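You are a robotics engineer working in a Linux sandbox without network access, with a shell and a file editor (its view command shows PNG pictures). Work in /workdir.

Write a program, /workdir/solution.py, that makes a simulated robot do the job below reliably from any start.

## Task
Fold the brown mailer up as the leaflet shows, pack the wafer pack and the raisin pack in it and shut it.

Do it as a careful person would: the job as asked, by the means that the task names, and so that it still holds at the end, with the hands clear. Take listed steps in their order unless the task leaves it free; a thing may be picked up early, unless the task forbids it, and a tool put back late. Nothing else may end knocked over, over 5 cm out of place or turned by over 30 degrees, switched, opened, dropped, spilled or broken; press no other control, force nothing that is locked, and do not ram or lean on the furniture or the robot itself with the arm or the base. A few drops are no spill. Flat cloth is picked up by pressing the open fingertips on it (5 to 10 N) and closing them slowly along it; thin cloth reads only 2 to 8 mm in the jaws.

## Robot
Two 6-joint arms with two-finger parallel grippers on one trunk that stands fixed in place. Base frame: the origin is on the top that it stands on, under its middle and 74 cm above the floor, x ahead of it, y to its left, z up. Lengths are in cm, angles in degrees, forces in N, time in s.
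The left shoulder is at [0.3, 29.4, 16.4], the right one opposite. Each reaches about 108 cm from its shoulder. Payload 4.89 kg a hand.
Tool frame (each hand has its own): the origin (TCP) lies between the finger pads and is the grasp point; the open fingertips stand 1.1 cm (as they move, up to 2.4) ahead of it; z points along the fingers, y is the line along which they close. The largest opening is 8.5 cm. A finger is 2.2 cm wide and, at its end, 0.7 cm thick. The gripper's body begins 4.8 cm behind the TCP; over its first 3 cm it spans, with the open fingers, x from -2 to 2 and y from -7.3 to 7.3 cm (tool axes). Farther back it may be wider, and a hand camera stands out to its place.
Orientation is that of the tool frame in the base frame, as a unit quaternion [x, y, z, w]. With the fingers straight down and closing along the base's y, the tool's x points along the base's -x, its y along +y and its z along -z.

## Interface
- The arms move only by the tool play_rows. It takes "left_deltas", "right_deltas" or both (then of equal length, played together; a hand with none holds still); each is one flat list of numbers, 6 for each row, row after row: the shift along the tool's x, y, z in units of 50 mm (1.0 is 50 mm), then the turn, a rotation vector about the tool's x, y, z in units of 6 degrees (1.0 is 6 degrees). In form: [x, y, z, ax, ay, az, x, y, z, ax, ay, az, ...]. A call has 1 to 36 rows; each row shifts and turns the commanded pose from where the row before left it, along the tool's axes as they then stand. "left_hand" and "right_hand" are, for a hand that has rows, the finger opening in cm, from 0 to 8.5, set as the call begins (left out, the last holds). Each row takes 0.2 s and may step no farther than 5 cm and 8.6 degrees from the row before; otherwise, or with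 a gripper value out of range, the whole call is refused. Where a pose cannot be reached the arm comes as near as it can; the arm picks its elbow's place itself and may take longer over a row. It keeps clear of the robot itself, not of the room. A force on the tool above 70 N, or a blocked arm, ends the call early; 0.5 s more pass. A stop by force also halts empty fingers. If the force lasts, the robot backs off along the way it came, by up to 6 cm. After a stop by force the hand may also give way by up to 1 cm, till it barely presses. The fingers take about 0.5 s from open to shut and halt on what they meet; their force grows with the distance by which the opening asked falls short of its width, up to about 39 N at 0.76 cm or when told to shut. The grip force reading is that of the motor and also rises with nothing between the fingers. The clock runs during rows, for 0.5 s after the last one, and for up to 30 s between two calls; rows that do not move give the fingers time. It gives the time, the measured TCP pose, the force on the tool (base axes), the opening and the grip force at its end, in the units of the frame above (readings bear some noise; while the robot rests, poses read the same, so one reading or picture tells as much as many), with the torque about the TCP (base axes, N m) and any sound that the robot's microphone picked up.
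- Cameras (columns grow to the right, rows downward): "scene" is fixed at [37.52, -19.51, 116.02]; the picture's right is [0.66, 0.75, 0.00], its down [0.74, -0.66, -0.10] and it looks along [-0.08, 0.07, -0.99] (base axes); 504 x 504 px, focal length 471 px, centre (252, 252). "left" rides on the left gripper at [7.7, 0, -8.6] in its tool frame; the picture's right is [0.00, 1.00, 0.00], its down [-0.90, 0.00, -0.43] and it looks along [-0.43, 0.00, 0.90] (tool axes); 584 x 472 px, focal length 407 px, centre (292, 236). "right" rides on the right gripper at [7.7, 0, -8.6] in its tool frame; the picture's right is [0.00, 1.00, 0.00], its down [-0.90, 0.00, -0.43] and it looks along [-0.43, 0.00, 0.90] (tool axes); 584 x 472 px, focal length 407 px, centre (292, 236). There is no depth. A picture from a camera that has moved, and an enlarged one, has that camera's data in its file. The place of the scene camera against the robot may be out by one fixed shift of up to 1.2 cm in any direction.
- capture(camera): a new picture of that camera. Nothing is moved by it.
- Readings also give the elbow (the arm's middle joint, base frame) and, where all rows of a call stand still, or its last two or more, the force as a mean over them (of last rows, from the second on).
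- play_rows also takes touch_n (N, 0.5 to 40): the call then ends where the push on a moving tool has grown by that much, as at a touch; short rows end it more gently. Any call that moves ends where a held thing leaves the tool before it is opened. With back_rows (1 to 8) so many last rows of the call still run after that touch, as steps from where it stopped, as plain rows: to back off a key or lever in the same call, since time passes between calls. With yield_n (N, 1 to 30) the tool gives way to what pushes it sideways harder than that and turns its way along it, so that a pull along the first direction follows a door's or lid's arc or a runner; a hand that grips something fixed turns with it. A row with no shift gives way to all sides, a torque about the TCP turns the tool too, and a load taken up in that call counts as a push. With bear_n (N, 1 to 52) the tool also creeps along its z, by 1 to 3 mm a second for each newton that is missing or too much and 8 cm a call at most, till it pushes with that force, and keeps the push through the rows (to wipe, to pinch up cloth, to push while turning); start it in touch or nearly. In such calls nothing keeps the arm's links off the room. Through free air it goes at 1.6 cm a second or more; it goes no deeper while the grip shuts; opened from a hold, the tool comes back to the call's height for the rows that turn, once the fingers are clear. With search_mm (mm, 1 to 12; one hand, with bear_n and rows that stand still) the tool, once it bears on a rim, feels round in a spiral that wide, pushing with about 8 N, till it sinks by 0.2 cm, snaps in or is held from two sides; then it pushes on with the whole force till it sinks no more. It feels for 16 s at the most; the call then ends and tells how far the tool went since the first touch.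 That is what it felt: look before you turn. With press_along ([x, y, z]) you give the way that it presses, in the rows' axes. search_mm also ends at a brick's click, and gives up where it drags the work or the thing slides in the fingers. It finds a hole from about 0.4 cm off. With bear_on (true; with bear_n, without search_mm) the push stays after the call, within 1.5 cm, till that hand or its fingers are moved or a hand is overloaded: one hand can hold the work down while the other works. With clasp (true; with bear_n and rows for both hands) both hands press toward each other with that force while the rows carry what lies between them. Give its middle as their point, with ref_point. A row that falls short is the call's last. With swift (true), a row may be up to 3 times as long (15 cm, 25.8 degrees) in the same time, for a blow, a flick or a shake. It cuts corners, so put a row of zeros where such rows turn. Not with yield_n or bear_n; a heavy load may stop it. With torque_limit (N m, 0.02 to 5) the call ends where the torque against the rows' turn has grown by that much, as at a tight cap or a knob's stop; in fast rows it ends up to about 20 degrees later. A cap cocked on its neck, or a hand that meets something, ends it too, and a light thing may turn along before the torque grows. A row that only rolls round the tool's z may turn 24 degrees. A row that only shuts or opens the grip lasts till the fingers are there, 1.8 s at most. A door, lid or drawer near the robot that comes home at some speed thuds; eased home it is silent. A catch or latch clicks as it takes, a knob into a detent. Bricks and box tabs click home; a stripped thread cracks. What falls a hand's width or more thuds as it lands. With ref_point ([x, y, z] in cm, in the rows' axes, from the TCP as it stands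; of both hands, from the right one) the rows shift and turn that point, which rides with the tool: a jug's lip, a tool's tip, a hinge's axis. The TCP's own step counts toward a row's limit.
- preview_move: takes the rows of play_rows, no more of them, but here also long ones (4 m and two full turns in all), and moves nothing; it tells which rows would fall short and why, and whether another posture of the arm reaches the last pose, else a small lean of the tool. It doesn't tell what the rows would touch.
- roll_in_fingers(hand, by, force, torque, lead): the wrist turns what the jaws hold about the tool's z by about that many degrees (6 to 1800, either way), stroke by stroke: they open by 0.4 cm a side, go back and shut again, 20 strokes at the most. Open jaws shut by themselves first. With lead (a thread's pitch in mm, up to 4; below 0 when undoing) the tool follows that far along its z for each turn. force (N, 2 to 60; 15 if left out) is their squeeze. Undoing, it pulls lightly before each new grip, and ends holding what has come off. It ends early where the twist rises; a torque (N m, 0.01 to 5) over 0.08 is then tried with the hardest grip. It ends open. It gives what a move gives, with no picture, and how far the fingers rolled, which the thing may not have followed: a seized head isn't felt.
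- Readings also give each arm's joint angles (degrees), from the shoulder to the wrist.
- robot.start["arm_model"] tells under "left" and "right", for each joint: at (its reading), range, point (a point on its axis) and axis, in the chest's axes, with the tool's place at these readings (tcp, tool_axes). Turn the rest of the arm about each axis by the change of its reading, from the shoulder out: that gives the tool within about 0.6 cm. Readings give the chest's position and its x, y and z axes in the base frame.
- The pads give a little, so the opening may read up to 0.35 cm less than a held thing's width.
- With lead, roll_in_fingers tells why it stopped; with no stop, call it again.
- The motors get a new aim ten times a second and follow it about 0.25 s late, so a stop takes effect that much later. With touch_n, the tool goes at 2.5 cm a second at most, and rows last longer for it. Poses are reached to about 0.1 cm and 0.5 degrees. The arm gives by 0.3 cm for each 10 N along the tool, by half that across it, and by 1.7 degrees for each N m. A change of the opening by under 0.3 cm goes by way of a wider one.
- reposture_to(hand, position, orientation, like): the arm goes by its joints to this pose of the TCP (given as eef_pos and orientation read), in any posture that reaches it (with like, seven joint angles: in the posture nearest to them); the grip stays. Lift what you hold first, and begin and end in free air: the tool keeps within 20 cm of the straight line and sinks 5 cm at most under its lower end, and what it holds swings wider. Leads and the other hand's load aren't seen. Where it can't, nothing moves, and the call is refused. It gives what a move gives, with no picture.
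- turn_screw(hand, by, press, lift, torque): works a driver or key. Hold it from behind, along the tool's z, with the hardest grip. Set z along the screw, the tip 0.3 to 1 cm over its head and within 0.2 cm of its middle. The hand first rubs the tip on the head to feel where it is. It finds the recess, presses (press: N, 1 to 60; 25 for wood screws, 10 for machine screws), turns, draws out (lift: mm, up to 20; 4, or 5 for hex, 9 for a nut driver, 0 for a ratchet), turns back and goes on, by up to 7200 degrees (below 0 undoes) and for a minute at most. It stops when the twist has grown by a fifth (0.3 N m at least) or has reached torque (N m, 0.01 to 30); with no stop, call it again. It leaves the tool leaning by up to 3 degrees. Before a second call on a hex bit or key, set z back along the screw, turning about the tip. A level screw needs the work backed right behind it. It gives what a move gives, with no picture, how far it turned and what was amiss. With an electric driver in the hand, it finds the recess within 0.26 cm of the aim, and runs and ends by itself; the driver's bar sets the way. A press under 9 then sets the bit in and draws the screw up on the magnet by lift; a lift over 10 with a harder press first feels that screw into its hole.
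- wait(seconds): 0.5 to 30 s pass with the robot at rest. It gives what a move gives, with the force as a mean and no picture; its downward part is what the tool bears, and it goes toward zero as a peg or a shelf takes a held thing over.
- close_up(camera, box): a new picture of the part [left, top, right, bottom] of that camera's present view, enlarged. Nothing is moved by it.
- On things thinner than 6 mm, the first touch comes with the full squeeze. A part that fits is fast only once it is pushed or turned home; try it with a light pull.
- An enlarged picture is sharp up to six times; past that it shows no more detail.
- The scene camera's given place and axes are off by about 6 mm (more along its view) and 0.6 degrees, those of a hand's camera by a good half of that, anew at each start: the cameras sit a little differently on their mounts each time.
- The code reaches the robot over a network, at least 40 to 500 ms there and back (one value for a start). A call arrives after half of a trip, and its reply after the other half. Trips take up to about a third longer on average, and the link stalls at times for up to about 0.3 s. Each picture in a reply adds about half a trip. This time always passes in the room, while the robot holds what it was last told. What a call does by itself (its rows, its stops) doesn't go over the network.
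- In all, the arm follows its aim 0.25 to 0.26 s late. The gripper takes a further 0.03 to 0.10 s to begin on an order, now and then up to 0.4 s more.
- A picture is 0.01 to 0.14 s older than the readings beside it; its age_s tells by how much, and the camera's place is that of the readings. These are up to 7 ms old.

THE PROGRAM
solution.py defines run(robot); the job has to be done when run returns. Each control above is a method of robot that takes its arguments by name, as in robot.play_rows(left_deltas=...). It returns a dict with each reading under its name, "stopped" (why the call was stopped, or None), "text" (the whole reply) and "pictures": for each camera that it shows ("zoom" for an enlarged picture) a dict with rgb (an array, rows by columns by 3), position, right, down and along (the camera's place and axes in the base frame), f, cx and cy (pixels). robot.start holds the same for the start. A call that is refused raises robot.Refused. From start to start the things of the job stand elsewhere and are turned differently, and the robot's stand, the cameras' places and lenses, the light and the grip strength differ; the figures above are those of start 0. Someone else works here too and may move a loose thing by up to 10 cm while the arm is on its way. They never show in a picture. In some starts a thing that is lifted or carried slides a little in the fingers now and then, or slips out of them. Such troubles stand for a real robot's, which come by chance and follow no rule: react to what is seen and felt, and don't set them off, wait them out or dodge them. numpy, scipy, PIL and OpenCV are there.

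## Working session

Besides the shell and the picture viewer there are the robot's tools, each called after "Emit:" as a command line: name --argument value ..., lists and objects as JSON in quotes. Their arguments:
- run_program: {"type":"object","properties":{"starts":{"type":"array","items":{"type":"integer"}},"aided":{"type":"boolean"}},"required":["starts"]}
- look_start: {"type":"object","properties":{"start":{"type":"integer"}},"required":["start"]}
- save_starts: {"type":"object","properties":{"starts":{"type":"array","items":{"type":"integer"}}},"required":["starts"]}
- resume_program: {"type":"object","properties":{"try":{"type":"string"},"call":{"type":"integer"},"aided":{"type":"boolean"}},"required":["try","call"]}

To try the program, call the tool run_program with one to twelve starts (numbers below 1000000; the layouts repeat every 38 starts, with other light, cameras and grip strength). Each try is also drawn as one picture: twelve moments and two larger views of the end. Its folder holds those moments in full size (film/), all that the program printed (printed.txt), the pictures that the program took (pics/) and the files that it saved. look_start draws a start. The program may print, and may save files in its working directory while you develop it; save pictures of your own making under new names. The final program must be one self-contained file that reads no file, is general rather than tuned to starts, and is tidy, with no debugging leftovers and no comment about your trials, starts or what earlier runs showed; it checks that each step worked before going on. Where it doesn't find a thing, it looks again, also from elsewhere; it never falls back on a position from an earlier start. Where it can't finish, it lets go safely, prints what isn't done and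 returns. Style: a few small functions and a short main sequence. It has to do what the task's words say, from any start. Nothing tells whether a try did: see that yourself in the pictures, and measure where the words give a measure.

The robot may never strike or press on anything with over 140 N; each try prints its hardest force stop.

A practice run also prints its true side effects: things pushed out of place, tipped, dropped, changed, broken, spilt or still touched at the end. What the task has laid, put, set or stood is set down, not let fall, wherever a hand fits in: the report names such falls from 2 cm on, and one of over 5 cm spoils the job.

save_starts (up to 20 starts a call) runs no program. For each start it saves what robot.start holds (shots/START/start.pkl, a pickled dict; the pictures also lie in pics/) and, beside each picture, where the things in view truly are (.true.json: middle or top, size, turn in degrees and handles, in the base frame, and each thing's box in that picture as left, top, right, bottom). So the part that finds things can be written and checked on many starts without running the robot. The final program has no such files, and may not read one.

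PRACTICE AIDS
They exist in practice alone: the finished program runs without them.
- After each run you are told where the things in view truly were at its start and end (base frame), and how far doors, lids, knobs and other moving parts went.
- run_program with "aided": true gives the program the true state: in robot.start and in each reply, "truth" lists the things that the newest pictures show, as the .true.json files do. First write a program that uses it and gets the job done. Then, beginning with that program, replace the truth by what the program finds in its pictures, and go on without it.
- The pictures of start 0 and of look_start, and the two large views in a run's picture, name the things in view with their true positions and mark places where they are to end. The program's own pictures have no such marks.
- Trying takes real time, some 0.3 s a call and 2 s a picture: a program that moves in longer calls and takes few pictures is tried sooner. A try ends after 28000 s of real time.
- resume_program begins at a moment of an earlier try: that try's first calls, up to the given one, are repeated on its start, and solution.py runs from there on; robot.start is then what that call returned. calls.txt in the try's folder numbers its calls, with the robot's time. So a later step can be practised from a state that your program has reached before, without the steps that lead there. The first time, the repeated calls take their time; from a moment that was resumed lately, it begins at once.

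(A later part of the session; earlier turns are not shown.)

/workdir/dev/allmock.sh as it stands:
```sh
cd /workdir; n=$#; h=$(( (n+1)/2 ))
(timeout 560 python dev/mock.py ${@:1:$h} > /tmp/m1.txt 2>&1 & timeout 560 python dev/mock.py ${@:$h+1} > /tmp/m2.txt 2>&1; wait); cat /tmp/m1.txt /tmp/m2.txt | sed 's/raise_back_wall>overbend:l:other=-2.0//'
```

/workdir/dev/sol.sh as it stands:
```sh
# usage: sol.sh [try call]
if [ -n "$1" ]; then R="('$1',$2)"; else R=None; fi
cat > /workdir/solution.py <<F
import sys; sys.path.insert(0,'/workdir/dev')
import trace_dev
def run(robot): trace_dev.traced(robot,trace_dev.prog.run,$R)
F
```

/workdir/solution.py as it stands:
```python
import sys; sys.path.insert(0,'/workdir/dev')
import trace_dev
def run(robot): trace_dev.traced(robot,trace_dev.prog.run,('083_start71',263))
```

Emit:
resume_program --try "runs/083_start71" --call 263 --aided true

```text
start 71: the program ran to its end; ended at 840 s after 139 calls; force stops 0; side effects: none; picture: runs/086_start71/film.png
truly, at the start (base frame, cm): brown mailer middle [0.9, 17.6, 0.2], turned -107.0 degrees; wafer pack middle [29.2, 49.3, 0.9], turned 37.0 degrees; brown mailer inside top [1.3, 17.5, 0.3], turned -107.0 degrees; raisin pack middle [7.9, -20.4, 0.9], turned 50.0 degrees; mailer leaflet middle [46.0, 3.1, 13.3], turned -89.0 degrees; brown mailer tuck flap middle [25.5, 10.2, 0.2], turned to -0.0 degrees (shut 90.0, open 0.0)
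truly, at the end (base frame, cm): brown mailer middle [21.5, -4.2, 0.2], turned 114.0 degrees; wafer pack middle [19.2, -5.4, 1.2], turned -63.0 degrees; brown mailer inside top [21.1, -4.4, 0.3], turned 114.0 degrees; raisin pack middle [22.9, -3.3, 1.2], turned 115.0 degrees; brown mailer left wall top middle [25.1, -12.5, 6.5], turned to 87.1 degrees (shut 90.0, open 0.0); brown mailer left outer wall middle [25.3, -12.8, 3.3], turned to 89.5 degrees (shut 90.0, open 0.0); brown mailer left lid wing middle [24.3, -11.6, 4.1], turned to 97.2 degrees (shut 90.0, open 0.0); brown mailer left inner wall middle [25.0, -12.1, 3.4], turned to 92.3 degrees (shut 90.0, open 0.0); brown mailer left front ear middle [28.3, -11.1, 3.4], turned to 89.4 degrees (shut 90.0, open 0.0); mailer leaflet middle [46.0, 3.1, 13.3], turned -89.0 degrees
truly, parts that move: brown mailer tuck flap turns from 90 (shut) to 0 (open) degrees: -0 at the start, -0 to 113.6 on the way, 86.5 at the end; brown mailer right inner wall turns from 90 (shut) to 0 (open) degrees: 96.8 at the start, 94.1 to 96.8 on the way, 94.5 at the end; brown mailer right outer wall turns from 90 (shut) to 0 (open) degrees: 90 at the start, 89.5 to 90.4 on the way, 89.5 at the end; brown mailer right wall top turns from 90 (shut) to 0 (open) degrees: 83.7 at the start, 83.7 to 86.3 on the way, 84.8 at the end; brown mailer front wall turns from 90 (shut) to 0 (open) degrees: 84.7 at the start, 84.1 to 84.7 on the way, 84.1 at the end; brown mailer back wall turns from 90 (shut) to 0 (open) degrees: 91.2 at the start, 87.7 to 91.2 on the way, 87.8 at the end; brown mailer right lid wing turns from 90 (shut) to 0 (open) degrees: 1.3 at the start, 1.2 to 170.4 on the way, 97.4 at the end; brown mailer lid turns from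 90 (shut) to 0 (open) degrees: -18.8 at the start, -33.3 to 92.3 on the way, 92.1 at the end
[260-263] 545s slide_box M(18.9,6.8,0.2,135)
[264-271] 572s fold_wing M(19.1,6.7,0.2,135 tilt1) llw=99 lid=-24 rwt=84 bw=91
[272-281] 597s fold_tuck_flap tf=63 lid=-23 bw=88
[282-289] 612s take_over M(18.9,6.7,0.2,135 tilt1) riw=94 rwt=86
[290-292] 620s slide_box M(19.0,-6.8,0.2,45)
[293-300] 641s fold_wing rlw=98 lid=-24 M(19.1,-6.6,0.2,45)
[301-302] 648s make_way
[303-304] 653s slide_box M(21.2,-4.0,0.3,115 tilt1)
[305-306] 656s back_off
[307-308] 660s pack_box>make_way
[309-325] 691s pack_box>put_in W(21.9,-4.0,1.2,-66) M(21.5,-4.1,0.2,114) lwt=87 lfe=89
[326-330] 700s pack_box>push_back W(19.3,-5.3,1.2,-62)
[331-365] 761s pack_box>put_in R(22.8,-3.2,1.3,115) W(19.2,-5.3,1.2,-63)
[366-367] 766s pack_box>make_way
[368-373] 777s shut>find_box
[374-392] 817s shut>swing_lid tf=86 lid=92
[393-400] 832s shut>find_box
[401-402] 840s make_way
```

View /workdir/runs/086_start71/film.png

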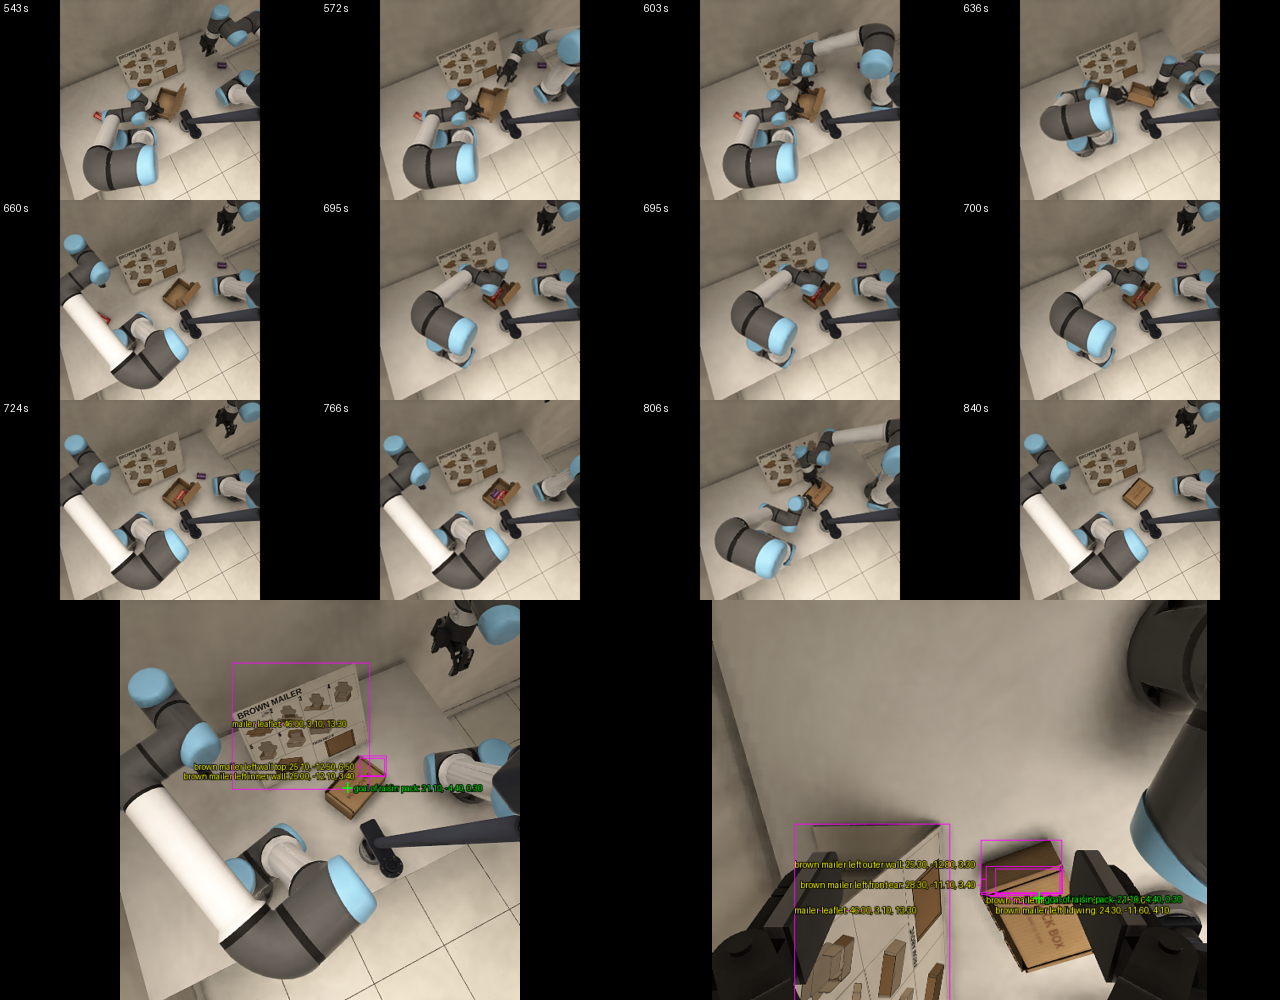

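```bash
cd /workdir && sed -n '/^368 /,$p' runs/086_start71/log.txt | cut -c1-170; ls runs/086_start71/pics | tail -4
```

```text
368 view>travel   r:16.8,-13.1,33.0 F-0,0,2 o8.46 | 
369 view>travel   r:17.1,-13.0,33.0 F0,-0,-0 o8.46 | 
370 measure>view capture right  | 
371 view>travel   r:17.1,1.0,32.9 F-0,-1,0 o8.46 | 
372 view>travel   r:17.0,0.9,33.0 F1,-0,1 o8.46 | 
373 measure>view capture right  | 
    = fit 21.35,-4.40,114.34,-0.15 
    = fit 21.01,-4.12,113.50,-0.40 
    = find_box 21.50,-4.00,115.00 111.8
374 make_way>travel   r:34.0,-36.0,36.0 F-0,1,0 o8.46 | 
375 make_way>travel   r:34.0,-36.0,36.0 F0,-0,-0 o8.46 | 
376 swing_lid>travel   l:17.4,5.4,29.1 F0,-0,-1 o8.5 | 
377 swing_lid>travel   l:16.8,5.1,8.1 F0,-0,0 o8.5 | 
378 swing_lid>press   l:16.9,5.2,7.3 F-1,-0,5 o8.52 | 
379 swing_lid>press   l:17.0,5.1,7.2 F-2,3,28 o8.56 | 
380 swing_lid>travel   r:10.4,-11.4,29.1 F-0,0,1 o3.06 | 
381 swing_lid>travel   r:10.6,-11.3,23.5 F0,0,-0 o3.06 | 
382 shut>swing_lid   r:13.2,-10.1,18.4 F-1,-1,4 o3.09 | tf=101 lid=-19 
383 shut>swing_lid   r:16.8,-8.3,19.0 F-1,-0,3 o3.09 | tf=104 lid=-2 
384 shut>swing_lid   r:20.2,-6.8,18.0 F1,-1,3 o3.24 | lid=18 
385 shut>swing_lid   r:23.1,-5.5,15.9 F1,1,2 o3.51 | lid=36 
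386 shut>swing_lid   r:25.1,-4.6,12.8 F4,-1,4 o3.86 | lid=55 
387 shut>swing_lid   r:25.6,-4.3,9.9 F2,3,4 o4.43 | tf=106 lid=72 
388 shut>swing_lid   r:25.1,-4.5,10.1 F-0,0,3 o4.32 | lid=81 tf=93 
389 shut>swing_lid   r:25.2,-4.5,8.8 F-1,-0,2 o4.32 | lid=92 tf=86 
390 shut>swing_lid   r:25.1,-4.5,12.7 F-0,0,-1 o4.32 | 
391 make_way>travel   r:34.2,-35.8,36.0 F0,0,0 o4.32 | 
392 make_way>travel   r:34.0,-36.1,36.0 F0,-0,0 o4.32 | 
393 make_way>travel   l:33.9,35.5,35.5 F0,1,1 o8.48 | 
394 make_way>travel   l:34.2,35.9,36.1 F-0,0,-0 o8.48 | 
395 view>travel   r:16.8,-13.2,32.9 F-0,0,-1 o8.52 | 
396 view>travel   r:17.0,-13.2,33.0 F0,0,-0 o8.52 | 
397 measure>view capture right  | 
398 view>travel   r:17.2,1.0,33.1 F0,0,-0 o8.52 | 
399 view>travel   r:16.9,0.8,32.9 F0,-0,1 o8.52 | 
400 measure>view capture right  | 
    = fit 21.65,-4.55,113.70,0.00 
    = fit 21.10,-4.00,114.10,0.00 
    = fit 21.80,-4.45,115.00,-2.80 
    = fit 21.10,-4.00,114.10,-3.00 
    = fit 21.80,-4.45,115.00,-6.40 
    = fit 21.22,-3.85,115.82,-0.34 
    = find_box 21.50,-4.00,115.00 0.0
401 make_way>travel   r:34.1,-36.0,36.0 F-1,0,1 o8.52 | 
402 make_way>travel   r:34.0,-36.0,36.0 F1,1,0 o8.52 | 
451_right.json
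451_right.png
454_right.json
454_right.png
```

```bash
cd /workdir && cp dev/prog.py dev/prog_086.py && bash dev/sol.sh && (nohup bash dev/allmock.sh $(seq 0 37) > /tmp/all.txt 2>&1 &) ; sleep 1; echo started
```

```text
started
```

Emit:
run_program --starts '[72]' --aided true

```text
start 72: the program ran to its end; ended at 95 s after 52 calls; force stops 0; side effects: mailer is still touched; picture: runs/087_start72/film.png
truly, at the start (base frame, cm): brown mailer middle [16.9, -11.1, 0.2], turned 110.0 degrees; wafer pack middle [15.7, -62.7, 0.9], turned -44.0 degrees; brown mailer inside top [16.6, -11.3, 0.3], turned 110.0 degrees; raisin pack middle [23.0, 13.1, 0.9], turned 12.0 degrees; brown mailer front wall middle [25.2, -8.1, 0.2], turned to 0.0 degrees (shut 90.0, open 0.0); brown mailer left front ear middle [29.1, -18.9, 0.2], turned to -0.0 degrees (shut 90.0, open 0.0); brown mailer right front ear middle [21.0, 2.7, 0.2], turned to -0.0 degrees (shut 90.0, open 0.0); brown mailer left outer wall middle [21.3, -22.8, 0.2], turned to -0.0 degrees (shut 90.0, open 0.0); brown mailer right outer wall middle [12.6, 0.6, 0.2], turned to -0.0 degrees (shut 90.0, open 0.0); brown mailer left wall top middle [22.5, -26.1, 0.2], turned to 0.0 degrees (shut 90.0, open 0.0); brown mailer right wall top middle [11.3, 3.9, 0.2], turned to 0.0 degrees (shut 90.0, open 0.0); brown mailer left inner wall middle [23.7, -29.3, 0.2], turned to 0.0 degrees (shut 90.0, open 0.0)
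truly, at the end (base frame, cm): brown mailer middle [16.9, -11.1, 0.2], turned 110.0 degrees; wafer pack middle [15.7, -62.7, 0.9], turned -44.0 degrees; brown mailer inside top [16.6, -11.3, 0.3], turned 110.0 degrees; raisin pack middle [28.3, 45.3, 0.9], turned 150.0 degrees; brown mailer front wall middle [25.2, -8.1, 0.2], turned to 0.0 degrees (shut 90.0, open 0.0); brown mailer back wall middle [8.7, -14.2, 0.2], turned to 0.0 degrees (shut 90.0, open 0.0); brown mailer left outer wall middle [21.3, -22.8, 0.2], turned to 0.0 degrees (shut 90.0, open 0.0); brown mailer left front ear middle [29.1, -18.9, 0.2], turned to 0.0 degrees (shut 90.0, open 0.0); brown mailer right outer wall middle [12.6, 0.6, 0.2], turned to 0.0 degrees (shut 90.0, open 0.0); brown mailer left wall top middle [22.5, -26.1, 0.2], turned to -0.0 degrees (shut 90.0, open 0.0); brown mailer right front ear middle [21.0, 2.7, 0.2], turned to 0.0 degrees (shut 90.0, open 0.0); brown mailer right back ear middle [4.8, -3.4, 0.2], turned to 0.0 degrees (shut 90.0, open 0.0); brown mailer right wall top middle [11.4, 3.8, 0.2], turned to -0.0 degrees (shut 90.0, open 0.0); brown mailer lid middle [0.6, -17.2, 0.2], turned to -0.0 degrees (shut 90.0, open 0.0); brown mailer left inner wall middle [23.7, -29.3, 0.2], turned to -0.0 degrees (shut 90.0, open 0.0); brown mailer right inner wall middle [10.2, 7.0, 0.2], turned to -0.0 degrees (shut 90.0, open 0.0)
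truly, parts that move: brown mailer front wall turns from 90 (shut) to 0 (open) degrees: 0 at the start, 0 to 0 on the way, 0 at the end; brown mailer left front ear turns from 90 (shut) to 0 (open) degrees: -0 at the start, -0 to -0 on the way, 0 at the end; brown mailer right front ear turns from 90 (shut) to 0 (open) degrees: -0 at the start, -0 to -0 on the way, 0 at the end; brown mailer left outer wall turns from 90 (shut) to 0 (open) degrees: -0 at the start, -0 to -0 on the way, 0 at the end; brown mailer right outer wall turns from 90 (shut) to 0 (open) degrees: -0 at the start, -0 to -0 on the way, 0 at the end; brown mailer left wall top turns from 90 (shut) to 0 (open) degrees: 0 at the start, 0 to 0 on the way, -0 at the end; brown mailer right wall top turns from 90 (shut) to 0 (open) degrees: 0 at the start, 0 to 0 on the way, -0 at the end; brown mailer left inner wall turns from 90 (shut) to 0 (open) degrees: 0 at the start, 0 to 0 on the way, -0 at the end
[1-15] 23s fetch>find_blank M(16.9,-11.1,0.2,110) W(15.7,-62.7,0.9,-44) R(23.0,13.1,0.9,12)
[16-28] 54s fetch>find_pack
   ! 50 ['hold', 'press'] right hand out of reach, approached as far as the arm can: row 1 (row 1: the arm would meet the robot's body; short by 0.0 cm and 0.0 degrees)
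FAILED at call 50 Failure('the right arm fell short of a pose') @ fetch:865>drag_blank:830>hold:758>press:340>play:299>check:22
[29-50] 93s fetch>drag_blank R(28.3,45.3,0.9,150)
   ! 51 ['back_off', 'grip'] stopped in row 3 (right hand): the arm was blocked (hand on something outside); the commanded pose is now the measured one
   ! 52 ['back_off', 'grip'] stopped in row 1 (right hand): the arm was blocked (hand on something outside); the commanded pose is now the measured one
Not done: folding the mailer, packing it, shutting it (the right arm fell short of a pose)
[51-52] 95s let_go
```

```bash
cd /workdir && cut -c1-220 runs/087_start72/log.txt | sed -n '20,$p'; cat /tmp/m1.txt /tmp/m2.txt | cut -c1-260
```

```text
16 fetch>find_pack capture scene  | 
    = spot_pack 14.94,-60.49,167.57 False
17 make_way>travel   l:33.8,36.1,35.9 F-0,0,0 o8.52 | 
18 make_way>travel   l:33.9,36.0,36.0 F0,0,0 o8.52 | 
19 view>travel   r:14.8,-53.4,33.0 F-0,0,0 o8.52 | 
20 view>travel   r:14.9,-53.5,33.0 F0,0,-0 o8.52 | 
21 find_pack>view capture right  | 
    = spot_pack 16.09,-62.73,136.40 True
22 fetch>find_pack capture scene  | 
    = spot_pack 23.43,11.06,13.01 False
23 make_way>travel   r:33.9,-35.9,36.1 F-1,-0,-0 o8.52 | 
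24 make_way>travel   r:33.9,-35.9,36.1 F0,-0,-0 o8.52 | 
25 make_way>travel   r:34.0,-36.1,36.0 F-1,0,0 o8.52 | 
26 view>travel   l:23.2,4.3,33.1 F0,0,0 o8.52 | 
27 view>travel   l:23.4,4.0,33.0 F-0,0,0 o8.52 | 
28 find_pack>view capture left  | 
    = spot_pack 23.00,12.86,11.90 True
29 fetch>drag_blank capture scene  | 
    = fit 17.59,-12.72,111.32,-2.59 
30 move_pack>find_pack capture scene  | 
    = spot_pack 23.39,11.27,4.49 False
31 view>travel   l:23.4,4.2,33.0 F1,1,0 o8.52 | 
32 view>travel   l:23.4,4.3,33.0 F0,1,0 o8.52 | 
33 find_pack>view capture left  | 
    = spot_pack 23.00,12.85,12.03 True
34 pick>travel   l:19.6,12.1,14.0 F-0,-0,0 o8.52 | 
35 pick>travel   l:19.6,12.2,13.5 F-0,-1,-0 o8.52 | 
36 move_pack>pick capture left  | 
    = spot_pack 23.34,13.26,12.32 True
37 move_pack>pick   l:22.0,13.0,5.7 F0,-0,0 o8.52 | 
38 move_pack>pick   l:22.8,13.3,2.8 F-0,-0,-1 o8.52 | 
39 pick>grip   l:22.8,13.3,2.8 F0,-0,-0 o4.21 | R(22.9,13.3,0.9,12) 
40 lay>carry   l:28.4,45.4,6.0 F-0,0,0 o4.21 | R(28.3,45.4,4.1,150) 
41 lay>carry   l:28.4,45.4,3.9 F-0,-1,1 o4.21 | R(28.4,45.4,2.0,150) 
42 lay>carry   l:28.4,45.3,2.8 F-1,0,1 o4.21 | R(28.3,45.3,0.9,150) !! touch 6
43 back_off>grip   l:28.4,45.3,2.8 F0,0,0 o8.49 | 
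44 lay>back_off   l:29.9,44.3,9.8 F-1,-0,-0 o8.49 | 
45 make_way>travel   l:33.7,36.0,36.0 F-0,1,0 o8.49 | 
46 make_way>travel   l:34.0,36.0,35.9 F0,-0,0 o8.49 | 
47 hold>travel   r:17.8,-12.5,14.0 F0,0,-0 o8.52 | 
48 hold>travel   r:17.9,-12.2,2.3 F1,0,-0 o8.52 | 
49 hold>press   r:17.8,-12.3,1.8 F1,-0,1 o8.52 | 
50 hold>press   r:17.8,-12.3,1.8 F-0,-0,-0 o8.52 | !! right hand out of reach, approached as far as the arm can: row 1 (row 1: the arm would meet the robot's body; short by 0.0 cm and 0.0 degrees)
51 back_off>grip   l:34.0,36.0,36.0 F0,0,0 o8.49 | !! stopped in row 3 (right hand): the arm was blocked (hand on something outside); the commanded pose is now the measured one
52 back_off>grip   r:17.9,-12.2,1.7 F-0,0,6 o8.52 | !! stopped in row 1 (right hand): the arm was blocked (hand on something outside); the commanded pose is now the measured one
0 ok x-29..61 693s 267 calls cpu 7 DRAGl(-1,2)@6/54 rP:l30 wB:r30 rB:l8 | raise_back_wall>overbend:l:other=-2.0
1 ok x-29..61 708s 278 calls cpu 7 DRAGl(-1,6)@3/54 wP:r55 rP:l30 wB:r15 rB:l8 | raise_back_wall>overbend:l:other=-2.0
2 ok x-29..62 750s 296 calls cpu 8 DRAGl(-1,6)@3/54 wP:r42 rP:r15 wB:r15 rH:l15 rB:r0 | raise_back_wall>overbend:l:other=-2.0
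3 ok x-29..52 796s 299 calls cpu 15 nudge DRAGl(-5,15)@-0/90 DRAGl(-1,6)@3/72 rP:r42 wB:l30 rB:r8 | drag_blank>make_way>travel:r:other=-1.7 raise_back_wall>overbend:r:other=-2.0 hold>travel:r:lid=-1.8 hold>press:r:lid=-1.8 fold_ears:l:post=-0.9 take_over>rest>
4 ok x-27..62 717s 280 calls cpu 8 DRAGl(-1,6)@3/54 rP:l30 wH:r15t20 wB:r15 rB:l8 | raise_back_wall>overbend:l:other=-2.0
5 ok x-27..69 712s 280 calls cpu 7 DRAGl(-1,5)@3/54 wP:r15 rP:l30 wB:r15 rB:l8 | raise_back_wall>overbend:l:other=-2.0
6 ok x-29..58 704s 278 calls cpu 8 DRAGl(-1,2)@6/54 wP:r15 rP:l30 wB:r15 rB:l8 | raise_back_wall>overbend:l:other=-2.0
7 ok x-27..68 747s 296 calls cpu 7 DRAGl(-1,6)@3/54 wP:l15 rP:l15 wB:r15 rH:l15 rB:r0 | raise_back_wall>overbend:l:other=-2.0
8 ok x-29..62 850s 328 calls cpu 14 wP:l30 rP:l15 nudge DRAGl(-5,15)@0/90 DRAGl(-1,6)@3/72 wB:l30 rH:r15 rB:l0 | drag_blank>make_way>travel:r:other=-1.7 raise_back_wall>overbend:r:other=-2.0 hold>travel:r:lid=-1.8 hold>press:r:lid=-1.8 fold_ears:l:post=-0.9 ta
9 ok x-29..62 758s 298 calls cpu 7 DRAGl(-1,6)@3/54 wP:r42 rP:r15 wB:r15 rH:l15 rB:r0 | raise_back_wall>overbend:l:other=-2.0
10 ok x-29..62 746s 296 calls cpu 7 DRAGl(-1,6)@3/54 wP:l15 rP:l15 wB:r15 rH:l15 rB:r0 | raise_back_wall>overbend:l:other=-2.0
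11 ok x-27..58 696s 271 calls cpu 7 DRAGl(-1,6)@3/54 rP:l30 wB:l12 rB:l8 | raise_back_wall>overbend:l:other=-2.0 move_pack>deliver>carry:l:box=-0.7
12 ok x-29..60 712s 278 calls cpu 7 DRAGl(-1,2)@6/54 wP:r15 rP:l42 wB:r15 rB:l8 | raise_back_wall>overbend:l:other=-2.0
13 ok x-27..62 727s 284 calls cpu 8 DRAGl(-1,6)@3/54 wP:l15 rP:r30 wB:r15 rB:l8 | raise_back_wall>overbend:l:other=-2.0
14 ok x-29..68 751s 296 calls cpu 7 DRAGl(-1,-0)@6/54 wP:r30 rP:r15 wB:r15 rH:l15 rB:r0 | raise_back_wall>overbend:l:other=-2.0
15 ok x-29..58 712s 278 calls cpu 6 DRAGl(-1,-0)@6/54 wP:r15 rP:l42 wB:r15 rB:l8 | raise_back_wall>overbend:l:other=-2.0
16 ok x-29..71 715s 278 calls cpu 7 DRAGl(-1,6)@3/54 wP:r30 rP:l30 wB:r15 rB:l8 | raise_back_wall>overbend:l:other=-2.0
17 ok x-29..52 813s 312 calls cpu 12 wP:l15 rP:r42 nudge DRAGr(-5,15)@-0/90 DRAGr(-1,6)@3/72 wB:l15 rB:r8 | drag_blank>make_way>travel:l:other=-1.7 raise_back_wall>overbend:r:other=-2.0 hold>travel:r:lid=-1.8 hold>press:r:lid=-1.8 fold_ears:l:post=-0.9 take_ov
18 ok x-29..58 789s 301 calls cpu 10 DRAGl(-5,15)@0/90 rP:l15 DRAGl(-1,6)@3/72 wB:l30 rH:r15 rB:l0 | drag_blank>hold>travel:r:other=-1.1 drag_blank>make_way>travel:r:other=-1.7 raise_back_wall>overbend:r:other=-2.0 hold>travel:r:lid=-1.8 hold>press:r:lid=-1.8 
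19 ok x-29..68 733s 292 calls cpu 8 DRAGl(-1,6)@3/54 wP:r42 rP:l15 wB:r15 rH:l15 rB:r0 | raise_back_wall>overbend:l:other=-2.0
20 ok x-29..71 732s 292 calls cpu 9 DRAGl(-1,6)@3/54 wP:r15 rP:l15 wB:r15 rH:l15 rB:r0 | raise_back_wall>overbend:l:other=-2.0
21 ok x-29..58 716s 280 calls cpu 8 DRAGl(-1,6)@6/54 wP:r30t20 rP:l30 wB:r15 rB:l8 | raise_back_wall>overbend:l:other=-2.0
22 ok x-29..58 680s 264 calls cpu 7 DRAGr(-1,5)@3/54 rP:l15 wB:r0 rB:l8 | raise_back_wall>overbend:l:other=-2.0
23 ok x-29..63 693s 270 calls cpu 9 DRAGl(-1,-0)@6/54 rP:r30 wB:r30 rB:l8 | raise_back_wall>overbend:l:other=-2.0
24 ok x-27..62 754s 298 calls cpu 8 DRAGl(-1,6)@6/54 wP:r42 rP:r15 wB:r15 rH:l15 rB:r0 | raise_back_wall>overbend:l:other=-2.0
25 ok x-27..67 749s 296 calls cpu 9 DRAGl(-1,6)@3/54 wP:l15 rP:l15 wB:r15 rH:l15 rB:r0 | raise_back_wall>overbend:l:other=-2.0
26 ok x-29..61 712s 278 calls cpu 6 DRAGl(-1,6)@3/54 wP:r15 rP:l42 wB:r15 rB:l8 | raise_back_wall>overbend:l:other=-2.0
27 ok x-29..53 810s 313 calls cpu 11 DRAGl(-5,15)@0/90 wP:l30 rP:r15 DRAGl(-1,6)@3/72 wB:l30 rH:r15 rB:l0 | drag_blank>make_way>travel:r:other=-1.7 raise_back_wall>overbend:r:other=-2.0 hold>travel:r:lid=-1.8 hold>press:r:lid=-1.8 fold_ears:l:post=-0.9 take_ov
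28 ok x-29..62 720s 282 calls cpu 6 DRAGl(-1,6)@3/54 wP:l15 rP:l30 wB:r15 rB:l8 | raise_back_wall>overbend:l:other=-2.0
29 ok x-27..58 714s 278 calls cpu 6 DRAGl(-1,5)@3/54 wP:r30 rP:l42 wB:r15 rB:l8 | raise_back_wall>overbend:l:other=-2.0
30 ok x-29..62 728s 282 calls cpu 6 DRAGl(-1,6)@3/54 wP:l15 rP:l42 wB:r15 rB:l8 | raise_back_wall>overbend:l:other=-2.0
31 ok x-29..73 752s 298 calls cpu 7 DRAGl(-1,-0)@6/54 wP:r15 rP:r15 wB:r15 rH:l15 rB:r0 | raise_back_wall>overbend:l:other=-2.0
32 ok x-29..67 720s 278 calls cpu 9 DRAGl(-1,6)@6/54 rP:l55 wH:r30 wB:r15 rB:l8 | raise_back_wall>overbend:l:other=-2.0
33 ok x-29..52 759s 286 calls cpu 10 DRAGl(-5,15)@0/90 rP:r15 DRAGl(-1,6)@3/72 wB:l30 rB:r8 | drag_blank>make_way>travel:r:other=-1.7 raise_back_wall>overbend:r:other=-2.0 hold>travel:r:lid=-1.8 hold>press:r:lid=-1.8 fold_ears:l:post=-0.9 take_over>rest>travel
34 ok x-29..57 751s 292 calls cpu 9 DRAGr(-1,2)@6/54 rP:l15 wH:r30t38 wB:l15 rH:l15 rB:r0 | raise_back_wall>overbend:l:other=-2.0
35 ok x-29..52 777s 299 calls cpu 10 DRAGl(-5,15)@0/90 rP:r15 DRAGl(-1,6)@3/72 wB:l30 rH:r15 rB:l0 | drag_blank>make_way>travel:r:other=-1.7 raise_back_wall>overbend:r:other=-2.0 hold>travel:r:lid=-1.8 hold>press:r:lid=-1.8 fold_ears:l:post=-0.9 take_over>rest
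36 ok x-29..63 812s 312 calls cpu 12 wP:r30 rP:r30 nudge DRAGr(-5,15)@0/90 DRAGr(-1,6)@3/54 wB:l15 rB:r8 | drag_blank>make_way>travel:l:other=-1.7 raise_back_wall>overbend:r:other=-2.0 hold>travel:r:lid=-1.8 hold>press:r:lid=-1.8 fold_ears:l:post=-0.9 take_ove
37 ok x-29..52 769s 299 calls cpu 10 DRAGr(-5,15)@0/90 wP:l15 rP:r42 DRAGr(-1,6)@3/72 wB:l15 rB:r8 | drag_blank>make_way>travel:l:other=-1.9 raise_back_wall>overbend:r:other=-2.0 hold>travel:r:lid=-1.8 hold>press:r:lid=-1.8 fold_ears:l:post=-0.9 take_over>rest
```

View /workdir/runs/087_start72/film.png

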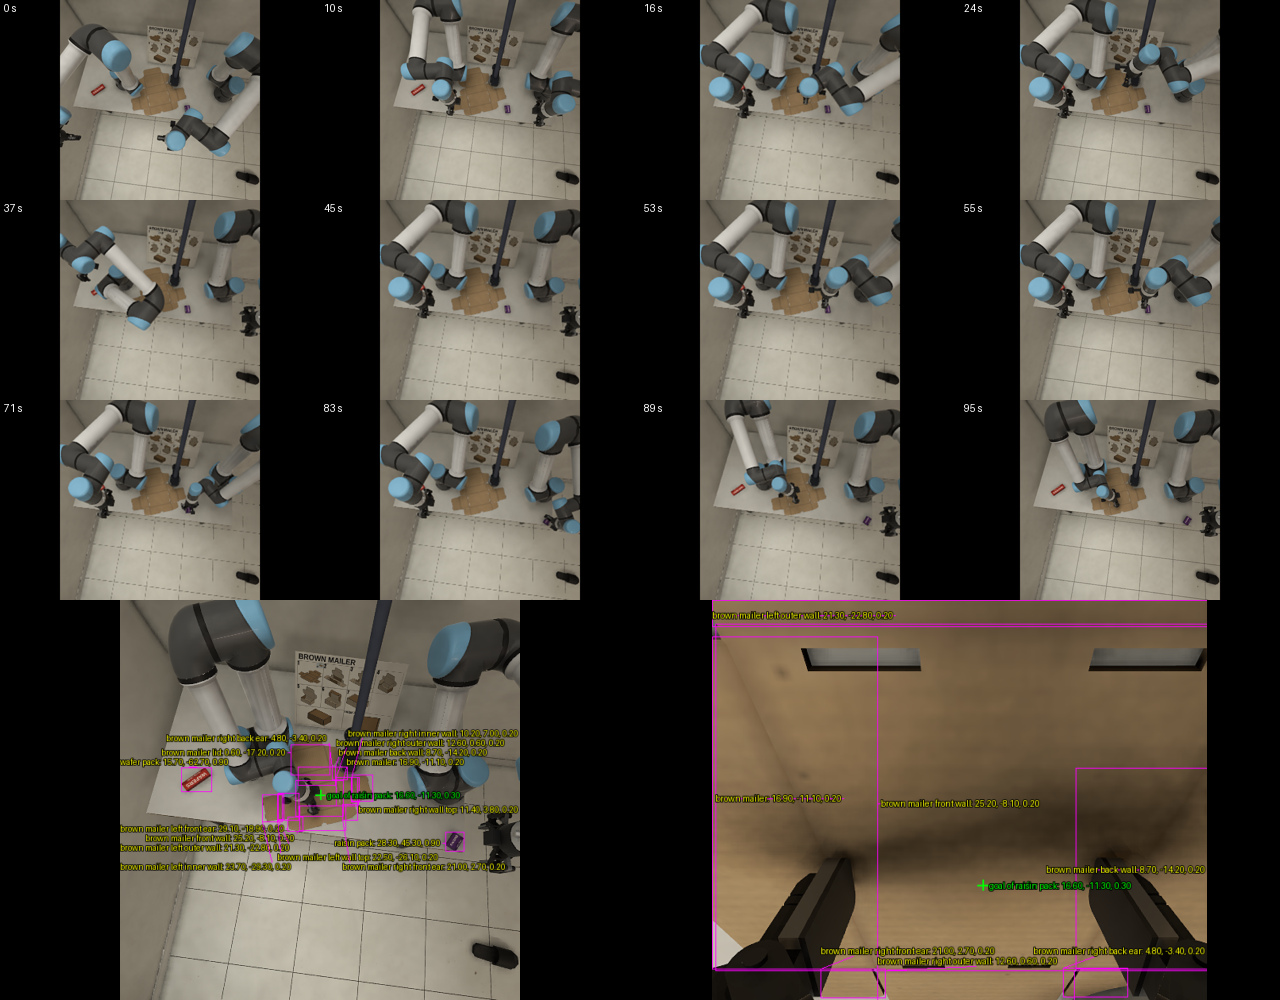

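```bash
cd /workdir && ls && ls dev runs | tail -60 && wc -l dev/prog.py
```

```text
dev
pics
runs
shots
solution.py
start0
029_start1
030_start1
031_start1
032_start1
033_start1
034_start1
035_start1
036_start1
037_start1
038_start1
039_start1
040_start1
041_start1
042_start1
043_start1
044_start1
045_start1
046_start1
047_start1
048_start1
049_start1
050_start1
051_start1
052_start5
053_start5
054_start5
055_start5
056_start5
057_start5
058_start5
059_start5
060_start5
061_start5
062_start5
063_start5
064_start5
065_start5
066_start5
067_start5
068_start5
069_start5
070_start5
071_start5
072_start5
073_start5
074_start5
075_start5
076_start12
076_start5
077_start12
078_start12
079_start71
080_start71
081_start71
082_start71
083_start71
084_start71
085_start71
086_start71
087_start72
1207 dev/prog.py
```

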